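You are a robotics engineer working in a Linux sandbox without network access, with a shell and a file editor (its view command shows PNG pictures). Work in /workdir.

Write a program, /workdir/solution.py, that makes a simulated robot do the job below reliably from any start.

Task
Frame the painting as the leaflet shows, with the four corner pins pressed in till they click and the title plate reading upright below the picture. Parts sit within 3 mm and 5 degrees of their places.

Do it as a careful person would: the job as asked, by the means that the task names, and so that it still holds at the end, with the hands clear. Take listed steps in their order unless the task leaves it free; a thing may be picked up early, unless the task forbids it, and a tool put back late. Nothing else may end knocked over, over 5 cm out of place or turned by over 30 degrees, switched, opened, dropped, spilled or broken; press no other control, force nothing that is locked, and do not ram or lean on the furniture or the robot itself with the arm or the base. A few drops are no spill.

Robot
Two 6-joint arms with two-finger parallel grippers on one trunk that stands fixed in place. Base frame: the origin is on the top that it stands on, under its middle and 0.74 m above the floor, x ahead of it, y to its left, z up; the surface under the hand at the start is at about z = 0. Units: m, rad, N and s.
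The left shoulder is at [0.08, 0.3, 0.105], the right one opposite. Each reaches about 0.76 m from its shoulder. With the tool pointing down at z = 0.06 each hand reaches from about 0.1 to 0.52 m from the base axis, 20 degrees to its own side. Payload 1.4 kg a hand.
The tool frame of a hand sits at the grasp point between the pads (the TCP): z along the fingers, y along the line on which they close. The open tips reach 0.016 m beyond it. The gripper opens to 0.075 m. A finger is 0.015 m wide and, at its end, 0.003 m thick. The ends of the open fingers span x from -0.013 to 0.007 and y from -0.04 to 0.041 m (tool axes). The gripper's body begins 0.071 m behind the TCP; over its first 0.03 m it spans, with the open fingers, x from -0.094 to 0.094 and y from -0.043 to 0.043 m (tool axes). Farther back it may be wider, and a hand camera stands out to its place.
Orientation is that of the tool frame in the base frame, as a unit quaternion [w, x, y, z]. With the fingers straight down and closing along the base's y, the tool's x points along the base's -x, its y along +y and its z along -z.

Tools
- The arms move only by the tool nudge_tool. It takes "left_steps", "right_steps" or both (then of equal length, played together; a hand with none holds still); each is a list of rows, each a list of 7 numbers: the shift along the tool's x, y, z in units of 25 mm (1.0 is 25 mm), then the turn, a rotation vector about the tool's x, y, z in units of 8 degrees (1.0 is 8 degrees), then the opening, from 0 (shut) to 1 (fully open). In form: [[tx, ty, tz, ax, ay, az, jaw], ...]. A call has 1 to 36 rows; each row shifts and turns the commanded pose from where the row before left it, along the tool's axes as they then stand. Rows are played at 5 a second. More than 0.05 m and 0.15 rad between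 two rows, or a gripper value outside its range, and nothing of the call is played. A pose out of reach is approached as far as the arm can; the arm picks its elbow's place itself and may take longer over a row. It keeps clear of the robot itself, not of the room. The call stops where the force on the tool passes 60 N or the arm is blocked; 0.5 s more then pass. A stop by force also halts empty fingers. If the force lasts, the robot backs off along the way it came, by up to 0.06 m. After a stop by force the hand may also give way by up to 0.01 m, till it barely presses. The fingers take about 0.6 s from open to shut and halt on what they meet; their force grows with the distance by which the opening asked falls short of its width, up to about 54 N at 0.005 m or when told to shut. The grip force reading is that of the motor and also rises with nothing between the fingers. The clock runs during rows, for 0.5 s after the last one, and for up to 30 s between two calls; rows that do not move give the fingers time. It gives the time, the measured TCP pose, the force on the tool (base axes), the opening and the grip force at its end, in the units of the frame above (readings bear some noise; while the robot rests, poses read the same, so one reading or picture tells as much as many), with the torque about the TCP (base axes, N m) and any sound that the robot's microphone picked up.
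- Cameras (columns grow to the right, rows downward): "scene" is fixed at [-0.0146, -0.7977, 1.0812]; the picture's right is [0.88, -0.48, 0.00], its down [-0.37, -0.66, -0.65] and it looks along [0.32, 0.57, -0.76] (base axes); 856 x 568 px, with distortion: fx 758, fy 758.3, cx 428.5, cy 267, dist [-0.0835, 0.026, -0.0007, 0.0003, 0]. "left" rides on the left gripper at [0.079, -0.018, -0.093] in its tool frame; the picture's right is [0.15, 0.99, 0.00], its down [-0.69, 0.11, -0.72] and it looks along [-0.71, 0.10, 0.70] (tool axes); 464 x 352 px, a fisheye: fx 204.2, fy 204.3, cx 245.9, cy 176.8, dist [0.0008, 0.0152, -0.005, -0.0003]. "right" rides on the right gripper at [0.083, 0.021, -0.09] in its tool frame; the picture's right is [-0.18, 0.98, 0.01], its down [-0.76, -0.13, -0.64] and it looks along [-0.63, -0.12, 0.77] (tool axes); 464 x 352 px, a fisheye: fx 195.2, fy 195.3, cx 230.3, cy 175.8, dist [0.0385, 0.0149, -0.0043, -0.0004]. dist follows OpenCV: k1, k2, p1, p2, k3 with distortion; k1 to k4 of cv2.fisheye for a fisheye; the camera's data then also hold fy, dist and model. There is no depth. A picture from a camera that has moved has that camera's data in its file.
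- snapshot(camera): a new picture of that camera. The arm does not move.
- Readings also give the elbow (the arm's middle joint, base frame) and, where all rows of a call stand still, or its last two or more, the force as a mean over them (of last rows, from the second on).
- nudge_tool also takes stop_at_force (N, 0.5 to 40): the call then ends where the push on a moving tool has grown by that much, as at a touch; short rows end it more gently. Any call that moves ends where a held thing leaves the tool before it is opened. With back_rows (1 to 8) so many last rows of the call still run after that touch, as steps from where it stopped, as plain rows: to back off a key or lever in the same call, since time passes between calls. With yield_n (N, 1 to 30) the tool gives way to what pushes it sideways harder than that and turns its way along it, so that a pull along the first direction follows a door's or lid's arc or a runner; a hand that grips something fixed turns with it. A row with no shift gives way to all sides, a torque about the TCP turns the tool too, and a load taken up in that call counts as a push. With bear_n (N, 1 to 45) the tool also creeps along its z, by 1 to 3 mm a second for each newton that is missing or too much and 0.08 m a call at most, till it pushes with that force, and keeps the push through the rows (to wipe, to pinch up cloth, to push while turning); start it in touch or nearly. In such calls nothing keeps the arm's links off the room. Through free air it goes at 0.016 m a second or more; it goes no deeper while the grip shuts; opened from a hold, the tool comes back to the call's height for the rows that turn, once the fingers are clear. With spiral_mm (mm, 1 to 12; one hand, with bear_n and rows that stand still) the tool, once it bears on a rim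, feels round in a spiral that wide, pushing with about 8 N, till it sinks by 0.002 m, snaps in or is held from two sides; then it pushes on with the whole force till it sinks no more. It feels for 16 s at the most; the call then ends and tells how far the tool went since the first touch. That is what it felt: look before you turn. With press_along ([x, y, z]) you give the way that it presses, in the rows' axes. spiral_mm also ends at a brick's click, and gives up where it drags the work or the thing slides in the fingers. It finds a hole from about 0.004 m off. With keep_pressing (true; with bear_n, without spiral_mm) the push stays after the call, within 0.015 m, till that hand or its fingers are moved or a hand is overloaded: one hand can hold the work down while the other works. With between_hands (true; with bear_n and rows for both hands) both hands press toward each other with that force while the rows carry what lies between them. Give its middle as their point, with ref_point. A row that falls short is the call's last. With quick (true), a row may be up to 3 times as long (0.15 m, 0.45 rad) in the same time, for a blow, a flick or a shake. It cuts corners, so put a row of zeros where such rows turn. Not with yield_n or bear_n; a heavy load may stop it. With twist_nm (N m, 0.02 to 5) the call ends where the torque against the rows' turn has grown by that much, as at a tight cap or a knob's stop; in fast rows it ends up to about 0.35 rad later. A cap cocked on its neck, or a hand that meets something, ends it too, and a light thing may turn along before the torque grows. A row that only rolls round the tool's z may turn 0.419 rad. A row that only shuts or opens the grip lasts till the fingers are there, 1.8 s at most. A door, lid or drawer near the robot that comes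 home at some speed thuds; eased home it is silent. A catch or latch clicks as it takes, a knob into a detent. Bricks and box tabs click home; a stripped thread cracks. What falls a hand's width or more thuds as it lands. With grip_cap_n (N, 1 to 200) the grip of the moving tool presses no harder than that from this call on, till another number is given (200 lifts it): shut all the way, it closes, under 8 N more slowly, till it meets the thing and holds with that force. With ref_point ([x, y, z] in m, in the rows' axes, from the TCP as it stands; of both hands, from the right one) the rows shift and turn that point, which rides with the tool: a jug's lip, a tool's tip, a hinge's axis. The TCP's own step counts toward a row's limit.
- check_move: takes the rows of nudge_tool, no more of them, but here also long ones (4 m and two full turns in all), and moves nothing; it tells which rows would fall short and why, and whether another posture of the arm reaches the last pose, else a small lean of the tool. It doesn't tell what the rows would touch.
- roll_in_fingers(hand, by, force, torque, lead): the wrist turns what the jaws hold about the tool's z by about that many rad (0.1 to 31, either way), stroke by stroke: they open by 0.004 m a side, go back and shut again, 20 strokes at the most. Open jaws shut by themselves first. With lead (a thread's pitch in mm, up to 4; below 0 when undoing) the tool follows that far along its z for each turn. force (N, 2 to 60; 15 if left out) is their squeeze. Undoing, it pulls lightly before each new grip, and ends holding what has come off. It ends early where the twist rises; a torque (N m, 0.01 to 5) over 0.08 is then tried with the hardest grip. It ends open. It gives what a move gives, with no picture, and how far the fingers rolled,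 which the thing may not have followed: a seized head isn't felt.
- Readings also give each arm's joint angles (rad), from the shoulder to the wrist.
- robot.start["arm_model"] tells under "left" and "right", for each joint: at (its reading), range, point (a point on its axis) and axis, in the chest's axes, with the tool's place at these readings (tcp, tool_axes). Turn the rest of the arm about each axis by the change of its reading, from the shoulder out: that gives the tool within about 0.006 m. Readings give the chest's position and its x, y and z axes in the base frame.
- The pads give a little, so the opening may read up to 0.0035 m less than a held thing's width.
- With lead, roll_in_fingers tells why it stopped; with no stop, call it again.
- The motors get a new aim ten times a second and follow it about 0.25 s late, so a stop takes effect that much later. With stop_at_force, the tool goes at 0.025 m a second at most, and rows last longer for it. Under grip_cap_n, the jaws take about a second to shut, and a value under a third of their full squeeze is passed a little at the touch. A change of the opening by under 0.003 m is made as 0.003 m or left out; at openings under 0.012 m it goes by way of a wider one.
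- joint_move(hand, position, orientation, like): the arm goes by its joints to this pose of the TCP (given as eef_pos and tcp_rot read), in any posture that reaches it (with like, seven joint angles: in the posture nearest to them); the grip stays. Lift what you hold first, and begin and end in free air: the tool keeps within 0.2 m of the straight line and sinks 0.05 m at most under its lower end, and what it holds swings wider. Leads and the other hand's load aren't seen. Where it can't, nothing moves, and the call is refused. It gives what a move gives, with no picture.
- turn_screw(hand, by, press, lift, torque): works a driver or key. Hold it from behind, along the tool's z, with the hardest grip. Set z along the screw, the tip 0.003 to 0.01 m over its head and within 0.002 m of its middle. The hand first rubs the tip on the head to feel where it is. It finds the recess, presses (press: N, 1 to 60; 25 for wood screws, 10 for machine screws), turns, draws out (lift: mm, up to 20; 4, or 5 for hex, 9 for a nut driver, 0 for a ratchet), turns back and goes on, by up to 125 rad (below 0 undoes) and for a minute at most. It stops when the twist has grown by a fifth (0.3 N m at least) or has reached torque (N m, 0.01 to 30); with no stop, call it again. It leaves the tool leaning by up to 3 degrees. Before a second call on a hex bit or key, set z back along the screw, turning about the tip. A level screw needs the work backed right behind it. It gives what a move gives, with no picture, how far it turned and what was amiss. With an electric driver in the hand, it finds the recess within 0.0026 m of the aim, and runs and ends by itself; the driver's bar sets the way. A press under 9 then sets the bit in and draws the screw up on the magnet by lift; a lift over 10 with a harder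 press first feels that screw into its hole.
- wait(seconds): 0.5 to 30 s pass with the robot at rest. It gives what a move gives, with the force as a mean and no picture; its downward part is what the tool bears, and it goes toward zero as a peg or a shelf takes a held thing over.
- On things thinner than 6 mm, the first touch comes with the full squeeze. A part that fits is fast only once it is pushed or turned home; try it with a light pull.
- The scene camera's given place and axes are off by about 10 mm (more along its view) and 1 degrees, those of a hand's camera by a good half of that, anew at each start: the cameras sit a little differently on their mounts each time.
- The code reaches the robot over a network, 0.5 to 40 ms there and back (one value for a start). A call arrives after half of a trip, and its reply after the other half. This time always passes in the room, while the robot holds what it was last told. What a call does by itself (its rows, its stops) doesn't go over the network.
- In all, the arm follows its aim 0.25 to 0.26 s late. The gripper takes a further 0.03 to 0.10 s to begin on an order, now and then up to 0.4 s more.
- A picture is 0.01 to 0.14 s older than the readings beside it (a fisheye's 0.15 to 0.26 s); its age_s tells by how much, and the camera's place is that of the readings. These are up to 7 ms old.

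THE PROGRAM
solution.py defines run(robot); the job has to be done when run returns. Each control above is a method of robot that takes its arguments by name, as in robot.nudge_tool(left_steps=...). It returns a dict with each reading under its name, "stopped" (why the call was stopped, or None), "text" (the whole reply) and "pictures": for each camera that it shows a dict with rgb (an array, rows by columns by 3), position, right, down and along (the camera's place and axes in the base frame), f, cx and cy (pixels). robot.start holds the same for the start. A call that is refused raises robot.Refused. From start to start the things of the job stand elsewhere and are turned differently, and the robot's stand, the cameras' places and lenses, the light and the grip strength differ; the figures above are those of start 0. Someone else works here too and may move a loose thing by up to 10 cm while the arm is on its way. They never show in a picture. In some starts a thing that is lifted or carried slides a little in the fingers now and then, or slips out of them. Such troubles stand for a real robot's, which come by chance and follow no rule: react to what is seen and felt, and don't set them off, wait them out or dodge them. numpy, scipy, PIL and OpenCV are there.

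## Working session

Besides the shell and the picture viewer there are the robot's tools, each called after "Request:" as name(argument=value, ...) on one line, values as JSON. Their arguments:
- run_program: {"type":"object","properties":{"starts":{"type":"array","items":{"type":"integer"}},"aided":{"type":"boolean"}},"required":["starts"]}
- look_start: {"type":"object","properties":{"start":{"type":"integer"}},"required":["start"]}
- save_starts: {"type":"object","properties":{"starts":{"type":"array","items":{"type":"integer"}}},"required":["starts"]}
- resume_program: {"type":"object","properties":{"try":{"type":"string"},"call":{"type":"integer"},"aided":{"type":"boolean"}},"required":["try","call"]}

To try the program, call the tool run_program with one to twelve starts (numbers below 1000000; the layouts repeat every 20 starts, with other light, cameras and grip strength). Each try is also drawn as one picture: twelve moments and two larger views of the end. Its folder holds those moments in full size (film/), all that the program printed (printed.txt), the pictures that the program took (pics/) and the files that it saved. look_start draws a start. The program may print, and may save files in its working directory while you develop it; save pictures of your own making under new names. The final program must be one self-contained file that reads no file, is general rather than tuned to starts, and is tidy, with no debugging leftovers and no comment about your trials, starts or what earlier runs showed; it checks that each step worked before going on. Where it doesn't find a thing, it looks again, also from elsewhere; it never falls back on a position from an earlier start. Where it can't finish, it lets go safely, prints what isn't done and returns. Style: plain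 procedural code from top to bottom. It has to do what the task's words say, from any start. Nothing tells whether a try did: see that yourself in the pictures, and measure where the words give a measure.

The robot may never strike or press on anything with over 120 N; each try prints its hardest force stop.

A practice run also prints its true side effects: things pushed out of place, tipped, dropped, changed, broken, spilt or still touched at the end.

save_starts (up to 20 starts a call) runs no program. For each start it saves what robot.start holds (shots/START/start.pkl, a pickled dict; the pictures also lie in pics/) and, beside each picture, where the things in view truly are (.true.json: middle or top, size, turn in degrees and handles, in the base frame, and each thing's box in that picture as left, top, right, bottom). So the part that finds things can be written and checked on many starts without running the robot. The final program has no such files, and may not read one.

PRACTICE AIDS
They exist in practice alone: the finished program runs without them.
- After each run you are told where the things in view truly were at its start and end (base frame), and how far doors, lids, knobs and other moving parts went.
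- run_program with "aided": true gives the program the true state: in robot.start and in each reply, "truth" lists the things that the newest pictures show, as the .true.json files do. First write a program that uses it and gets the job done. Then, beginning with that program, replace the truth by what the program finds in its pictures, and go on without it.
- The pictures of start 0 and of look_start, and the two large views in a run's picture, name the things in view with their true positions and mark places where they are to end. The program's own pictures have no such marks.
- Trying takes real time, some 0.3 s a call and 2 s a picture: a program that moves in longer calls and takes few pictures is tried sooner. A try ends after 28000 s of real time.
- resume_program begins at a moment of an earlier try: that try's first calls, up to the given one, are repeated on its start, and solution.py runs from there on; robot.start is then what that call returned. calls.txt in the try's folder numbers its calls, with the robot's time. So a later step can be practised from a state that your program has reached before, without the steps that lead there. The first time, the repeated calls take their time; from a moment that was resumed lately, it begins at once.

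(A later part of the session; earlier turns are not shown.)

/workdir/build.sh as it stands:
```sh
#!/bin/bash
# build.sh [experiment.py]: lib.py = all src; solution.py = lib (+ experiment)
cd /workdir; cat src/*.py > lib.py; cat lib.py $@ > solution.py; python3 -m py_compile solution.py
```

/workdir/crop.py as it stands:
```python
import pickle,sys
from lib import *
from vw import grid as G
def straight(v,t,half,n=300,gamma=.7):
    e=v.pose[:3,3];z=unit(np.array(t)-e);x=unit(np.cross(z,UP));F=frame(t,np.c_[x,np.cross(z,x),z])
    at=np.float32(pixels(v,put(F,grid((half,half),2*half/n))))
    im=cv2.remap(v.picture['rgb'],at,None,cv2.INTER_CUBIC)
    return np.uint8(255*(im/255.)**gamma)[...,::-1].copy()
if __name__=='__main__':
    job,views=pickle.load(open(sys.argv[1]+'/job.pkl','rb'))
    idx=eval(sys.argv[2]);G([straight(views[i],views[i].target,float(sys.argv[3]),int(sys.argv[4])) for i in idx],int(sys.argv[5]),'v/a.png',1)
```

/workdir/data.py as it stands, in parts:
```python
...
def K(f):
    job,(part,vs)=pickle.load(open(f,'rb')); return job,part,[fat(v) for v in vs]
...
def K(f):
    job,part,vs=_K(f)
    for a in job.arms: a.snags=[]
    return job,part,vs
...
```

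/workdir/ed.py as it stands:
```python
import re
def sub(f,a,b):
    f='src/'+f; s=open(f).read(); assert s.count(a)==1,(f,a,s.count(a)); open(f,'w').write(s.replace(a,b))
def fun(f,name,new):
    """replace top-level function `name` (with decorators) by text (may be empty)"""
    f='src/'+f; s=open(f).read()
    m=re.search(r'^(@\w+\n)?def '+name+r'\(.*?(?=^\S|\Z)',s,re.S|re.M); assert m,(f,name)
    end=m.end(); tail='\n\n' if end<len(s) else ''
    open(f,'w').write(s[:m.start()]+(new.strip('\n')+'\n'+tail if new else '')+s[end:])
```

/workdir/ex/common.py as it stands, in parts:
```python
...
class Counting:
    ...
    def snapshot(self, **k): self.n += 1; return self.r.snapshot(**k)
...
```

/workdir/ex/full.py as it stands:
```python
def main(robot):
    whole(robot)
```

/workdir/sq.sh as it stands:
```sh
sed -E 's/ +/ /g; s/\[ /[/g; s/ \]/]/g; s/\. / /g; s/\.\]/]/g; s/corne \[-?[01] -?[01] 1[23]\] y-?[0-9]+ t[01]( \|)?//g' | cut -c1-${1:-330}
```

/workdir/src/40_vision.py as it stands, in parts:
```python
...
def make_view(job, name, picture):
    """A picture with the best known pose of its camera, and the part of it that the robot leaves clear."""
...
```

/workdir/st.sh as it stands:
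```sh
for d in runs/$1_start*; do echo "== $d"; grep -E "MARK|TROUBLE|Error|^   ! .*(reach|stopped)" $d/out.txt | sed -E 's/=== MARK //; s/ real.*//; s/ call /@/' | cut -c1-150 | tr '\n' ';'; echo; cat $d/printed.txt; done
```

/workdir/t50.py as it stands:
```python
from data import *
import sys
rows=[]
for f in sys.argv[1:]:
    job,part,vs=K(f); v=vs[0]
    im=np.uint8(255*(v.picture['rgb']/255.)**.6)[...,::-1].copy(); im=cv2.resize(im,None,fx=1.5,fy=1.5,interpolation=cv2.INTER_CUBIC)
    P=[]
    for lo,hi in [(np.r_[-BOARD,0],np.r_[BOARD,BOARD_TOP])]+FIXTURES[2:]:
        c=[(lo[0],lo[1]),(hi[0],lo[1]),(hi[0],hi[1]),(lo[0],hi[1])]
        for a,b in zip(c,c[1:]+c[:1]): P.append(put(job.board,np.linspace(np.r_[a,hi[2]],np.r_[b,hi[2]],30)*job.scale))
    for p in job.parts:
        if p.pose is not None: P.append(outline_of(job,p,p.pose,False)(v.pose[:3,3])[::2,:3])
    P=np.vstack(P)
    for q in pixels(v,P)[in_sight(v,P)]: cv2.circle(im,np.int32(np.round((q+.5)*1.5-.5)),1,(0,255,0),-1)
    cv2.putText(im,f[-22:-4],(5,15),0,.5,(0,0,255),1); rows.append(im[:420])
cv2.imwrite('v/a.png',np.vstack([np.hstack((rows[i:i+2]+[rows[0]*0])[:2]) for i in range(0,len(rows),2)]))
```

```bash
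cd /workdir; bash st.sh 053; for d in runs/053*; do sed -n '1,/sort_long/p' $d/out.txt | bash sq.sh 150; done
```

```text
== runs/053_start26
KeyError: 'time_s';
== runs/053_start28
KeyError: 'time_s';
Traceback (most recent call last):
 File "solution.py", line 2480, in run
 main(Counting(robot, globals().get("CALL", 0)))
 ~~~~^^^^^^^^^^^^^^^^^^^^^^^^^^^^^^^^^^^^^^^^^^^
 File "solution.py", line 2503, in main
 whole(robot)
 ~~~~~^^^^^^^
 File "solution.py", line 2373, in run
 frame_painting(job)
 ~~~~~~~~~~~~~~^^^^^
 File "solution.py", line 2357, in frame_painting
 find_painting(job)
 ~~~~~~~~~~~~~^^^^^
 File "solution.py", line 787, in find_painting
 view = look(job, name)
 File "solution.py", line 528, in look
 job.time = reply["time_s"]
 ~~~~~^^^^^^^^^^
KeyError: 'time_s'

Traceback (most recent call last):
 File "solution.py", line 2480, in run
 main(Counting(robot, globals().get("CALL", 0)))
 ~~~~^^^^^^^^^^^^^^^^^^^^^^^^^^^^^^^^^^^^^^^^^^^
 File "solution.py", line 2503, in main
 whole(robot)
 ~~~~~^^^^^^^
 File "solution.py", line 2373, in run
 frame_painting(job)
 ~~~~~~~~~~~~~~^^^^^
 File "solution.py", line 2357, in frame_painting
 find_painting(job)
 ~~~~~~~~~~~~~^^^^^
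 File "solution.py", line 787, in find_painting
 view = look(job, name)
 File "solution.py", line 528, in look
 job.time = reply["time_s"]
 ~~~~~^^^^^^^^^^
KeyError: 'time_s'
```

```bash
cd /workdir && cat > e.py <<'E'
from ed import *
fun('40_vision.py','look','''
def look(job, name):
    return make_view(job, name, job.robot.snapshot(camera=name)["pictures"][name])
''')
E
python3 e.py; ./build.sh ex/common.py ex/full.py
```

```text
(no output)
```

Request:
run_program(starts=[26,28], aided=true)

```text
start 26: the program ran to its end; ended at 170 s after 67 calls; force stops 0; side effects: none; picture: runs/054_start26/film.png
truly, at the start (base frame, m): drilled frame rail middle [0.353, 0.298, 0.004], turned 5.0 degrees; long frame rail middle [0.376, 0.23, 0.004], turned -168.0 degrees; short frame rail middle [0.309, -0.257, 0.004], turned 1.0 degrees; short frame rail middle [0.276, -0.416, 0.004], turned -113.0 degrees; title plate middle [0.297, 0.347, 0.004], turned 167.0 degrees; corner pin middle [0.596, -0.479, 0.0], turned -82.0 degrees; corner pin middle [0.625, -0.367, 0.0], turned 177.0 degrees; corner pin middle [0.441, -0.318, 0.004], turned -18.0 degrees; corner pin middle [0.391, -0.331, 0.004], turned 18.0 degrees; mounted painting middle [0.394, -0.005, 0.002], turned -84.0 degrees; framing board middle [0.394, -0.005, 0.008], turned -84.0 degrees; framing leaflet middle [0.657, 0.023, 0.119], turned -84.0 degrees
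truly, at the end (base frame, m): drilled frame rail middle [0.353, 0.298, 0.004], turned 5.0 degrees; long frame rail middle [0.376, 0.23, 0.004], turned -168.0 degrees; short frame rail middle [0.309, -0.257, 0.004], turned 1.0 degrees; short frame rail middle [0.276, -0.416, 0.004], turned -113.0 degrees; title plate middle [0.297, 0.347, 0.004], turned 167.0 degrees; corner pin middle [0.809, -0.45, 0.0], turned -82.0 degrees; corner pin middle [0.632, -0.2, 0.0], turned 177.0 degrees; corner pin middle [0.429, -0.332, 0.003], turned 162.0 degrees; corner pin middle [0.391, -0.336, 0.003], turned 18.0 degrees; framing board middle [0.394, -0.005, 0.008], turned -84.0 degrees
Stopped because no camera can get near the corner pin. Not in place: long rail, long rail, short rail, short rail, title plate, corner pin, corner pin, corner pin, corner pin.

start 28: the program ran to its end; ended at 1613 s after 779 calls; force stops 5, the hardest at 66 N; side effects: none; picture: runs/054_start28/film.png
truly, at the start (base frame, m): drilled frame rail middle [0.438, 0.261, 0.007], turned 166.0 degrees; long frame rail middle [0.42, 0.204, 0.007], turned 174.0 degrees; short frame rail middle [0.379, -0.212, 0.007], turned 174.0 degrees; short frame rail middle [0.404, -0.303, 0.007], turned -177.0 degrees; title plate middle [0.505, 0.346, 0.006], turned 128.0 degrees; corner pin middle [0.282, -0.404, 0.006], turned 31.0 degrees; corner pin middle [0.456, -0.176, 0.006], turned 91.0 degrees; corner pin middle [0.207, -0.232, 0.003], turned 48.0 degrees; corner pin middle [0.421, -0.476, 0.003], turned -72.0 degrees; framing board middle [0.399, -0.009, 0.011], turned -96.0 degrees; mounted painting middle [0.399, -0.009, 0.005], turned -96.0 degrees; framing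 leaflet middle [0.661, -0.035, 0.119], turned -96.0 degrees
truly, at the end (base frame, m): drilled frame rail middle [0.343, 0.034, 0.015], turned 77.0 degrees; long frame rail middle [0.53, -0.008, 0.015], turned 77.0 degrees; short frame rail middle [0.464, 0.133, 0.015], turned 167.0 degrees; short frame rail middle [0.408, -0.107, 0.015], turned 167.0 degrees; title plate middle [0.534, 0.353, 0.006], turned 127.0 degrees; corner pin middle [0.371, 0.155, 0.02], turned -146.0 degrees; corner pin middle [0.557, 0.112, 0.019], turned 135.0 degrees; corner pin middle [0.316, -0.086, 0.018], turned -92.0 degrees; corner pin middle [-0.113, -0.658, 0.003], turned -73.0 degrees; framing board middle [0.421, 0.001, 0.011], turned -97.0 degrees
Stopped because the right arm was held up: stopped in row 21 (right hand): the arm was blocked; the commanded pose is now the measured one. Not in place: title plate, corner pin.
```

```bash
cd /workdir; bash st.sh 054; for d in runs/054*; do sed -n '1,/sort_long/p' $d/out.txt | bash sq.sh 150; done
```

```text
== runs/054_start26
calibrate@43 t 86.0;find_all@64 t 143.8;TROUBLE no camera can get near the corner pin;clear_the_way@65 t 164.8;TROUBLE no camera can get near the corner pin;clear_the_way@65 t 164.8;TROUBLE no camera can get near the corner pin;clear_the_way@65 t 164.8;TROUBLE no camera can get near the corner pin;clear_the_way@65 t 164.8;TROUBLE no camera can get near the corner pin;clear_the_way@65 t 164.8;TROUBLE no camera can get near the corner pin;clear_the_way@65 t 164.8;TROUBLE no camera can get near the corner pin;clear_the_way@65 t 164.8;TROUBLE no camera can get near the corner pin;clear_the_way@65 t 164.8;TROUBLE no camera can get near the corner pin;clear_the_way@65 t 164.8;withdraw@67 t 169.8;
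Stopped because no camera can get near the corner pin. Not in place: long rail, long rail, short rail, short rail, title plate, corner pin, corner pin, corner pin, corner pin.
== runs/054_start28
calibrate@43 t 85.3;find_all@65 t 142.9;clear_the_way@94 t 239.3;sort_long_rails@99 t 253.2;build_frame@304 t 675.8;   ! 315 {} stopped in row 7 (right hand): the force on the tool passed its limit at 60 N (the readings are from after the stop); the commanded pose i;TROUBLE the right arm was held up: stopped in row 7 (right hand): the force on the tool passed its limit at 60 N (the readings are from after the stop;set_pin@315 t 722.2;   ! 447 {} stopped in row 2 (left hand): the held thing left the tool; the commanded pose is now the measured one;set_pin@543 t 1117.0;set_pin@674 t 1356.2;set_pin@755 t 1518.7;   ! 762 {} stopped in row 29 (right hand): the arm was blocked (hand on something outside); the commanded pose is now the measured one;TROUBLE the right arm was held up: stopped in row 29 (right hand): the arm was blocked (hand on something outside); the commanded pose is now the meas;set_pin@762 t 1548.2;   ! 763 {} stopped in row 9 (right hand): the arm was blocked (hand on something outside); the commanded pose is now the measured one;TROUBLE the right arm was held up: stopped in row 9 (right hand): the arm was blocked (hand on something outside); the commanded pose is now the measu;set_pin@763 t 1551.3;   ! 764 {} stopped in row 7 (right hand): the force on the tool passed its limit at 63 N (the readings are from after the stop); the commanded pose i;TROUBLE the right arm was held up: stopped in row 7 (right hand): the force on the tool passed its limit at 63 N (the readings are from after the stop;set_pin@764 t 1554.0;   ! 765 {} stopped in row 7 (right hand): the force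 on the tool passed its limit at 60 N (the readings are from after the stop); the commanded pose i;TROUBLE the right arm was held up: stopped in row 7 (right hand): the force on the tool passed its limit at 60 N (the readings are from after the stop;set_pin@765 t 1556.8;   ! 766 {} stopped in row 6 (right hand): the force on the tool passed its limit at 66 N (the readings are from after the stop); the commanded pose i;TROUBLE the right arm was held up: stopped in row 6 (right hand): the force on the tool passed its limit at 66 N (the readings are from after the stop;set_pin@766 t 1559.2;   ! 771 {} stopped in row 19 (right hand): the arm was blocked (hand on something outside); the commanded pose is now the measured one;TROUBLE the right arm was held up: stopped in row 19 (right hand): the arm was blocked (hand on something outside); the commanded pose is now the meas;set_pin@771 t 1580.6;   ! 772 {} stopped in row 8 (right hand): the arm was blocked (hand on something outside); the commanded pose is now the measured one;TROUBLE the right arm was held up: stopped in row 8 (right hand): the arm was blocked (hand on something outside); the commanded pose is now the measu;set_pin@772 t 1583.6;   ! 773 {} stopped in row 9 (right hand): the force on the tool passed its limit at 61 N (the readings are from after the stop); the commanded pose i;TROUBLE the right arm was held up: stopped in row 9 (right hand): the force on the tool passed its limit at 61 N (the readings are from after the stop;set_pin@773 t 1586.6;   ! 776 {} stopped in row 21 (right hand): the arm was blocked; the commanded pose is now the measured one;TROUBLE the right arm was held up: stopped in row 21 (right hand): the arm was blocked; the commanded pose is now the measured one;set_pin@776 t 1604.5;withdraw@779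 t 1613.0;
Stopped because the right arm was held up: stopped in row 21 (right hand): the arm was blocked; the commanded pose is now the measured one. Not in place: title plate, corner pin.
calibrated 20 0.9632 [0.5 0.5 0.7 0.5 0.4 0.6] [True, True]
=== MARK calibrate call 43 t 86.0 real 94 cpu 17
=== MARK find_all call 64 t 143.8 real 148 cpu 36
TROUBLE no camera can get near the corner pin
=== MARK clear_the_way call 65 t 164.8 real 158 cpu 37
TROUBLE no camera can get near the corner pin
=== MARK clear_the_way call 65 t 164.8 real 158 cpu 37
TROUBLE no camera can get near the corner pin
=== MARK clear_the_way call 65 t 164.8 real 159 cpu 37
TROUBLE no camera can get near the corner pin
=== MARK clear_the_way call 65 t 164.8 real 159 cpu 38
TROUBLE no camera can get near the corner pin
=== MARK clear_the_way call 65 t 164.8 real 159 cpu 38
TROUBLE no camera can get near the corner pin
=== MARK clear_the_way call 65 t 164.8 real 160 cpu 38
TROUBLE no camera can get near the corner pin
=== MARK clear_the_way call 65 t 164.8 real 160 cpu 38
TROUBLE no camera can get near the corner pin
=== MARK clear_the_way call 65 t 164.8 real 160 cpu 39
TROUBLE no camera can get near the corner pin
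=== MARK clear_the_way call 65 t 164.8 real 161 cpu 39
=== MARK withdraw call 67 t 169.8 real 163 cpu 39
calibrated 20 0.9327 [0.7 0.7 0.7 0.6 0.8 0.6] [True, True]
=== MARK calibrate call 43 t 85.3 real 82 cpu 16
=== MARK find_all call 65 t 142.9 real 147 cpu 36
 not at its place corner pin 0.14
 creep [-1 0.9 0] 4.3
clear corner pin [0.16 0.071 -0.001] 2.8
take corner pin right score 0.89 [0.37 2.64 0.43] [-0.3 0.13 -1.91] cost 2.8 [0.16 -0 -0.99]
 down [-0.33 0.27 1] [-0.03 -0.02 0.26] 2 opening 0.0142 0.0151 [-0.33 0.27 1] [-0.03 -0.02 0.26]
 in hand 0.84 [0.42 0.06 0.34] [0.01 1.23 0.12] 0.0142
=== MARK clear_the_way call 94 t 239.3 real 239 cpu 58
drilled [2.0, 0.03]
=== MARK sort_long_rails call 99 t 253.2 real 249 cpu 59
```

```bash
cd /workdir && d=runs/054_start28; sed -n '/MARK build_frame/,/call 543/p' $d/out.txt | bash sq.sh 150 | head -40; sed -n '/call 755/,$p' $d/out.txt | bash sq.sh 110 | grep -v "TROUBLE\|MARK" | head; ls $d/film; sed -n '313,316p' $d/calls.txt | cut -c1-200
```

```text
=== MARK build_frame call 304 t 675.8 real 594 cpu 91
 not at its place corner pin 0.09
 creep [-0.3 -0.2 0] 4.6
plan corner pin [0.706 -0.467 -0.004] (6.0, False)
 creep [-0.4 0.2 0] 3.1
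take corner pin right score 0.82 [-1.32 -16.63 -0.64] [-0.43 -0.06 -2.74] cost 6.0 [-0.15 -0.04 -0.99]
 ! 315 {} stopped in row 7 (right hand): the force on the tool passed its limit at 60 N (the readings are from after the stop); the commanded pose is 
TROUBLE the right arm was held up: stopped in row 7 (right hand): the force on the tool passed its limit at 60 N (the readings are from after the stop
=== MARK set_pin call 315 t 722.2 real 635 cpu 112
 not at its place corner pin 0.51
 creep [-0.5 1 0] 5.9
plan corner pin [0.374 -0.103 -0.001] (10.5, False)
take corner pin right score 0.74 [0.35 0.49 0.26] [0 -0.08 -0.86] cost 10.5 [-0 0 -1]
 down [0.34 0.19 1.12] [0.27 0.01 -0.04] 2 opening 0.0042 0.0049 [0.06 0.34 0.69] [0.32 -0.02 0.19]
 in hand 0.84 [-2.86 -0.16 -1.72] [-0 8.62 -0.08] 0.0042
 creep [-0.4 -0.1 -0] 3.4
plan corner pin [0.455 -0.082 -0.005] (4.0, True)
take corner pin right score 0.93 [-0.78 2.51 -0.61] [0.39 0.03 -0.53] cost 4.0 [0.54 0.24 -0.81]
 down [0.16 0.56 0.91] [0.1 -0.12 0.08] 3 opening 0.0142 0.0151 [-0.06 0.75 0.39] [0.02 -0.35 0.24]
 in hand 0.87 [0.76 0.06 0.3] [-0.02 -0.47 0.09] 0.0142
 view right False [] [11 -8 3] view left True [[1.1, 0.2, 1.6]] [-16 4 8] view left True [[1.0, -1.1, 0.4]] [-12 -10 9] sight 0.92 [1.78 2 30.98] [0.3
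 dip 6 [0 -0.4 2.6] 0.4 0 ->[-1.1 0.2 2.3] 2[-1 0 -0.5] 2[-1.5 0.3 -2.3] 2[-1.2 0.1 -4.3] 3[-1.8 0.4 -5.5] 4[-2.4 0.9 -5.9] 6 T paint [0 -0 -3] corne 
 view right False [] [10 -8 2] view left True [[0.9, 0.6, 1.6]] [-13 9 8] view left True [[0.6, -1.4, 0.4]] [-11 -12 9] sight 0.92 [1.02 0.19 30.54] [
 dip 7 [-0.5 0.3 1.8] 0.2 1 ->[-0.6 0.2 1] 2[-1.8 1 -0.6] 5[-0.6 0.4 -4] 2[-1.2 0.1 -5.4] 3[-2.4 0.6 -5.9] 5 T paint [0 2 -3] corne [-3 -0 27] y-41 t2
 view right False [[0.7, -3.5, -2.2]] [10 -8 3] view left False [[-3.3, -4.1, 3.2]] [-12 -9 7] sight 0.84 [-0.79 -0.97 29.26] [0.01 -2.08 0.28] change
 dip 6 [0.4 -0.1 1.6] 0.9 0 ->[-0.7 0.5 -0.5] 1[-1.1 -0.6 -2.4] 2[-0.6 0.5 -4.3] 2[-1.3 -0.3 -6.4] 3[-2 0 -6.6] 4[-2.4 0.7 -7.3] 6 T paint [0 3 -3] co
 T paint [0 4 -3] corne [1 6 26] y-32 t25
 press left 0.43 [1.99 0.92 12.45] [-3.42 7.45 0] [0 0 -1] 0.0 T paint [2 -0 -2] corne [4 4 26] y-34 t26
 seat corner pin 0.84 [-0.05 8.1 13.72] [-18.27 -2.16 0.01]
 ! 447 {} stopped in row 2 (left hand): the held thing left the tool; the commanded pose is now the measured one
 press left 0.86 [5.24 7.88 12.91] [-22.13 5.76 -29.2] [0 0 -1] 0.0 T paint [3 -2 -2] corne [3 6 26] y-37 t27
 seat corner pin 0.75 [-0.04 6.71 15.24] [-14.77 -0.01 -0.01]
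 press left 0.9 [4.58 6.58 15.21] [-17.57 6.92 -29.47] [0 0 -1] 0.0142[-2 -1 0] 14[-2 -1 -1] 20[-2 -4 -4] 26[-2 -4 -6] 28[-2 -5 -8] 31[-3 -5 -11] 36[-
 seat corner pin 0.94 [-0.45 2.5 9.81] [-6.12 -0.94 0.02]
 press left 0.87 [0.86 3.45 8.94] [-10.49 -0.46 -29.98] [0 0 -1] 0.0142[0 -1 -1] 6[-1 -1 -2] 11[-2 -1 -5] 18[-3 -1 -6] 24[-6 -2 -9] 25[-7 -3 -11] 28[-
 seat corner pin 0.93 [0.29 0.56 3.43] [-0.98 1.41 -0]
 press left 0.87 [0.19 0.62 3.34] [-1.97 -1.31 -30.03] [0 0 -1] 0.0[0 1 -1] 2[-1 -1 -4] 9[-1 -1 -5] 14 ! 539 {'heard': 'snap'} None
[-1 -1 -8] 14 T paint [1 -2 -2] 
=== MARK set_pin call 543 t 1117.0 real 1008 cpu 147
 not at its place corner pin 0.53
 creep [-0.5 -0.2 -0] 4.5
plan corner pin [0.701 -0.453 -0.005] (5.7, False)
 ! 762 {} stopped in row 29 (right hand): the arm was blocked (hand on something outside); the commanded pose 
 ! 763 {} stopped in row 9 (right hand): the arm was blocked (hand on something outside); the commanded pose i
 ! 764 {} stopped in row 7 (right hand): the force on the tool passed its limit at 63 N (the readings are from
 ! 765 {} stopped in row 7 (right hand): the force on the tool passed its limit at 60 N (the readings are from
 ! 766 {} stopped in row 6 (right hand): the force on the tool passed its limit at 66 N (the readings are from
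 creep [-0.9 -0.4 0] 3.4
plan corner pin [0.702 -0.46 -0.004] (5.7, False)
00_0s.png
01_55s.png
02_174s.png
03_314s.png
04_467s.png
05_635s.png
06_880s.png
07_967s.png
08_1080s.png
09_1242s.png
10_1479s.png
11_1613s.png
313 720.1 s nudge_tool
314 720.1 s snapshot
315 722.2 s nudge_tool
316 733.2 s nudge_tool
```

View /workdir/runs/054_start28/film.png

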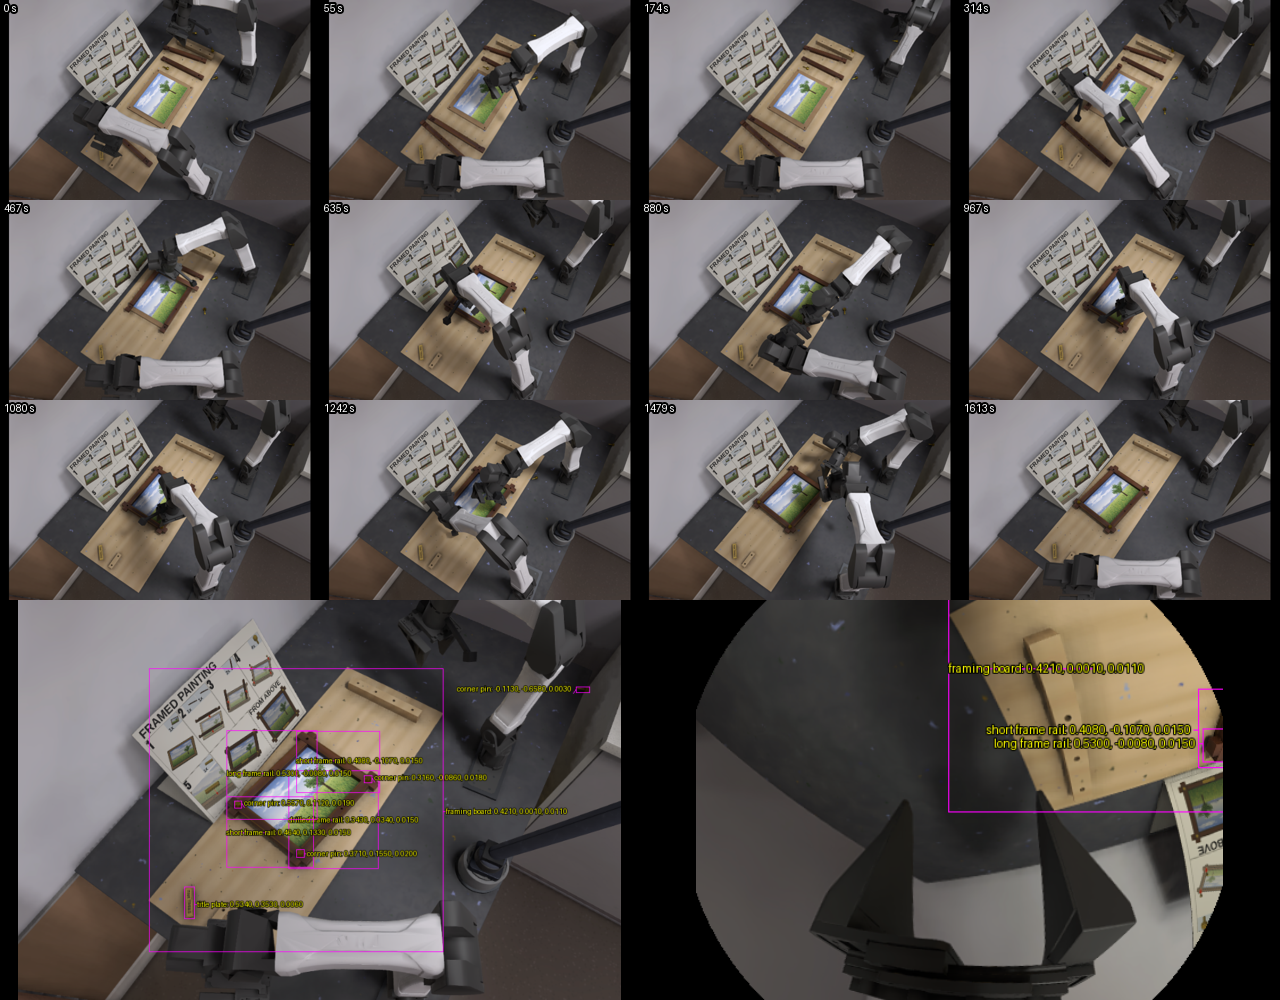

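```bash
cd /workdir && d=runs/054_start28; cat > t60.py <<'E'
from data import *
import sys
for f in sorted(glob.glob(sys.argv[1]+'/k*again.pkl')):
    job,part,vs=K(f)
    if part.kind=='pin': print(f[-14:-10],job.time,[i for i,p in enumerate(job.parts) if p is part],part.pose[:2,3],round(part.score,2),end=' | ')
E
python3 t60.py $d; L=$(ls $d/k*again.pkl | tail -3); python3 t50.py $L $(ls $d/k*again.pkl | head -1)
```

```text
k001 168.6 [5] [ 0.276 -0.401] 0.92 | k002 174.3 [6] [ 0.19 -0.55] 0.14 | k003 178.6 [6] [ 0.072 -0.585] 0.61 | k004 184.1 [7] [ 0.202 -0.235] 0.92 | k005 188.2 [8] [ 0.451 -0.179] 0.89 | k006 191.5 [8] [ 0.452 -0.176] 0.91 | k007 214.2 [8] [ 0.451 -0.178] 0.89 | k011 266.1 [7] [ 0.203 -0.235] 0.93 | k012 270.6 [8] [ 0.187 -0.038] 0.92 | k017 347.0 [7] [ 0.202 -0.234] 0.92 | k018 351.3 [8] [ 0.185 -0.037] 0.93 | k025 426.3 [7] [ 0.203 -0.235] 0.93 | k026 430.2 [8] [ 0.187 -0.038] 0.93 | k032 525.6 [7] [ 0.203 -0.235] 0.92 | k033 529.1 [8] [ 0.186 -0.039] 0.92 | k040 694.2 [6] [ 0.071 -0.585] 0.09 | k041 698.8 [6] [-0.135 -0.666] 0.85 | k042 717.0 [6] [-0.135 -0.666] 0.77 | k043 720.1 [6] [-0.141 -0.65 ] 0.82 | k044 733.2 [5] [ 0.278 -0.402] 0.51 | k045 739.1 [5] [ 0.261 -0.372] 0.87 | k046 753.4 [5] [ 0.26  -0.371] 0.74 | k048 782.7 [5] [ 0.28  -0.449] 0.92 | k049 786.1 [5] [ 0.273 -0.454] 0.92 | k050 795.9 [5] [ 0.273 -0.454] 0.93 | k064 1132.2 [8] [ 0.186 -0.037] 0.92 | k065 1152.2 [8] [ 0.187 -0.038] 0.91 | k067 1184.8 [8] [0.179 0.4  ] 0.92 | k068 1191.5 [8] [0.177 0.398] 0.73 | k074 1366.5 [7] [ 0.202 -0.236] 0.93 | k075 1386.6 [7] [ 0.203 -0.234] 0.92 | k077 1415.3 [7] [ 0.188 -0.088] 0.92 | k078 1426.5 [7] [ 0.186 -0.086] 0.91 | k082 1530.4 [6] [-0.141 -0.65 ] 0.53 | k083 1534.9 [6] [-0.12  -0.662] 0.92 | k084 1565.5 [6] [-0.12  -0.662] 0.89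 | k085 1568.9 [6] [-0.127 -0.662] 0.9 | k086 1592.7 [6] [-0.127 -0.663] 0.88 | 
```

View /workdir/v/a.png

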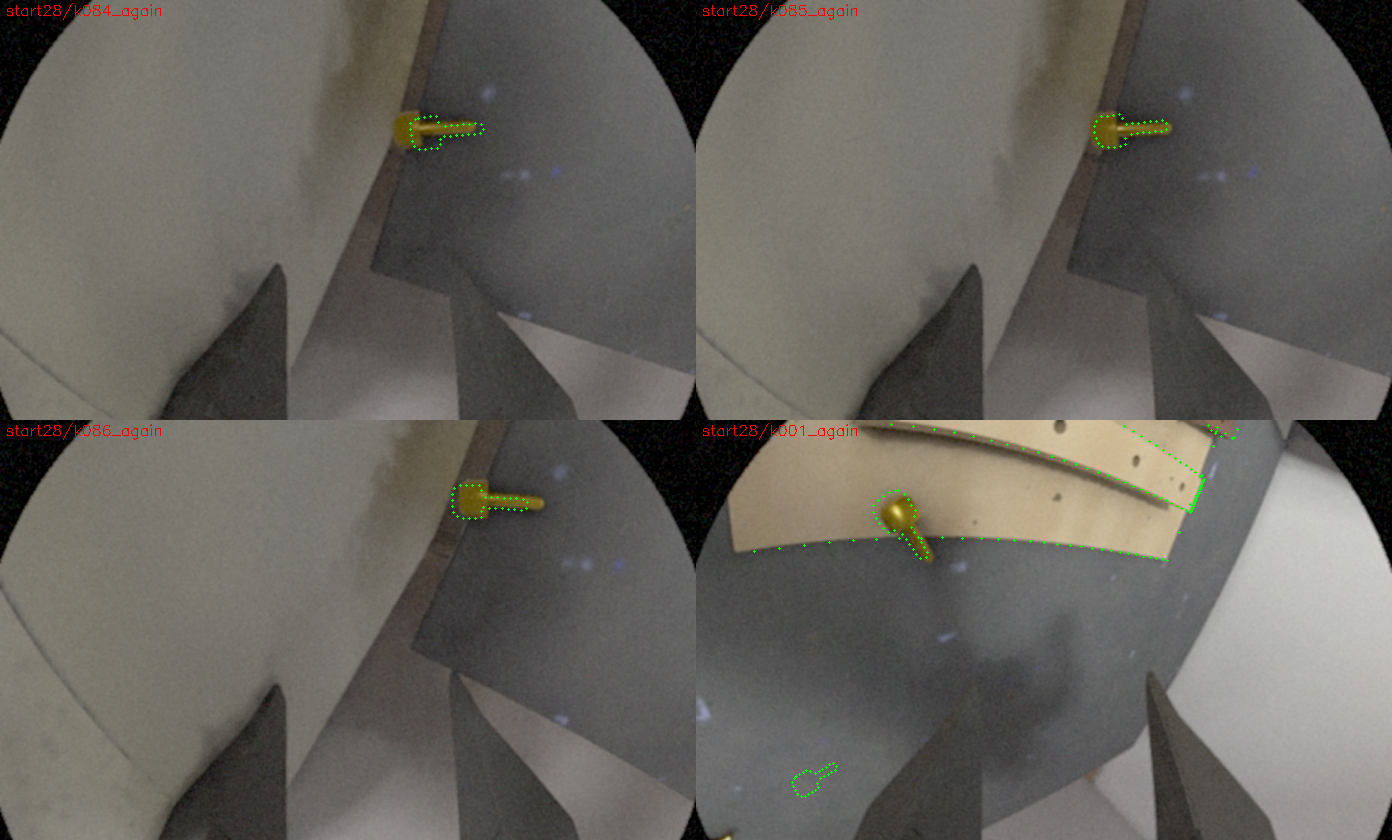

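```bash
cd /workdir && cat > dips.py <<'E'
import re,sys,glob,numpy as np
for r in sys.argv[1:]:
  for f in sorted(glob.glob(f'runs/{r}*/out.txt')):
    print(f[5:16])
    L=open(f).read().split('\n')
    for l,n in zip(L,L[1:]):
        if l.startswith('  dip') and 'corne' in l:
            S=re.findall(r'\[([-\d. ]+)\] (-?\d+)',l.split('->')[1].split('T ')[0])
            out=[]
            for v,F in S:
                v=np.array(v.split(),float); out.append(f'{np.hypot(*v[:2]):.1f}/{-v[2]:.0f}/{F}')
            T=lambda s:[(z,t) for z,t in re.findall(r'corne \[[-\d. ]*? (\d+)\.\] y\S+ t(\d+)',s) if int(z)>14]
            print('  ',' '.join(out[1:]),*['z%s t%s'%x for x in T(l)],*(['=> z%s t%s'%x for x in T(n)] if n.startswith('   T') else []))
E
python3 dips.py 051 054
```

```text
051_start23
   0.7/2/2 0.4/5/2 2.0/6/3 1.2/7/5 1.6/9/5 z24 t2 => z24 t2
   0.7/4/1 0.4/5/2 0.6/6/3 1.6/6/3 1.7/7/4 1.7/8/3 0.9/10/6 z24 t2 => z24 t2
   0.9/1/1 0.3/2/1 0.6/4/1 0.6/5/2 2.4/5/3 z27 t0
   1.5/2/1 0.6/5/2 0.4/6/3 1.1/6/4 1.6/8/5 0.7/8/6 z26 t2 => z26 t3
   1.0/3/2 0.7/5/2 1.0/8/1 0.3/9/2 1.1/13/2 z42 t3 => z25 t90
   0.8/1/2 0.8/3/2 0.5/5/2 1.4/6/3 1.7/8/4 z27 t1 => z27 t2
051_start35
   0.5/2/2 2.1/2/3 2.4/2/4 2.2/2/4 2.9/2/5 z34 t20
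   0.7/2/2 0.8/2/4 z35 t17
   2.2/0/6 z35 t2
   0.5/2/1 0.4/4/1 1.4/7/2 1.0/8/4 1.4/10/5 z26 t2 => z26 t2
   0.3/4/1 0.4/6/2 1.5/6/4 1.6/6/5 z28 t1 => z28 t2
   1.3/2/0 0.9/2/0 1.2/3/1 0.5/5/2 z29 t1
   0.2/1/2 0.6/5/2 0.0/7/2 1.8/8/2 1.6/8/4 1.7/9/5 2.3/9/5 1.6/11/5 1.9/12/6 z24 t2 => z24 t3
051_start39
   0.4/4/1 0.5/5/1 0.9/6/3 1.2/8/4 1.1/9/4 0.6/11/4 z23 t1 => z23 t2
   0.8/4/0 0.6/6/2 1.0/8/1 1.1/9/3 2.4/10/4 1.6/12/4 z23 t3 => z21 t3
   0.7/3/1 1.0/4/1 1.0/6/2 1.6/7/4 1.5/7/4 1.7/8/5 z26 t1 => z26 t1
   0.8/3/2 1.1/5/2 0.7/8/3 0.3/9/4 0.8/11/5 z25 t1 => z25 t2
051_start40
   1.0/-2/4 2.0/-1/5 2.4/-0/4 2.0/-0/5 1.7/0/7 z34 t5
   1.5/1/3 1.4/1/4 2.3/2/5 2.8/2/6 z34 t5
   0.7/1/3 1.3/2/4 2.1/2/5 z34 t7
   1.1/2/2 0.8/5/1 0.7/6/2 1.1/8/3 1.1/9/4 z27 t8 => z22 t9
   0.1/2/2 0.9/5/2 0.9/6/2 1.3/6/3 1.5/7/4 2.3/8/4 2.0/8/5 1.9/8/5 1.0/9/7 z27 t4 => z24 t8
054_start26
054_start28
   1.0/0/2 1.5/2/2 1.2/4/3 1.8/6/4 2.6/6/6 z27 t2
   2.1/1/5 0.7/4/2 1.2/5/3 2.5/6/5 z27 t2
   1.3/2/2 0.8/4/2 1.3/6/3 2.0/7/4 2.5/7/6 z27 t1 => z26 t25
   0.6/1/2 0.4/4/2 0.5/7/3 1.4/8/4 2.7/8/5 z27 t0 => z28 t1
   0.8/3/2 0.6/6/2 0.5/8/3 1.5/9/6 2.7/9/8 z26 t13 => z27 t17
```

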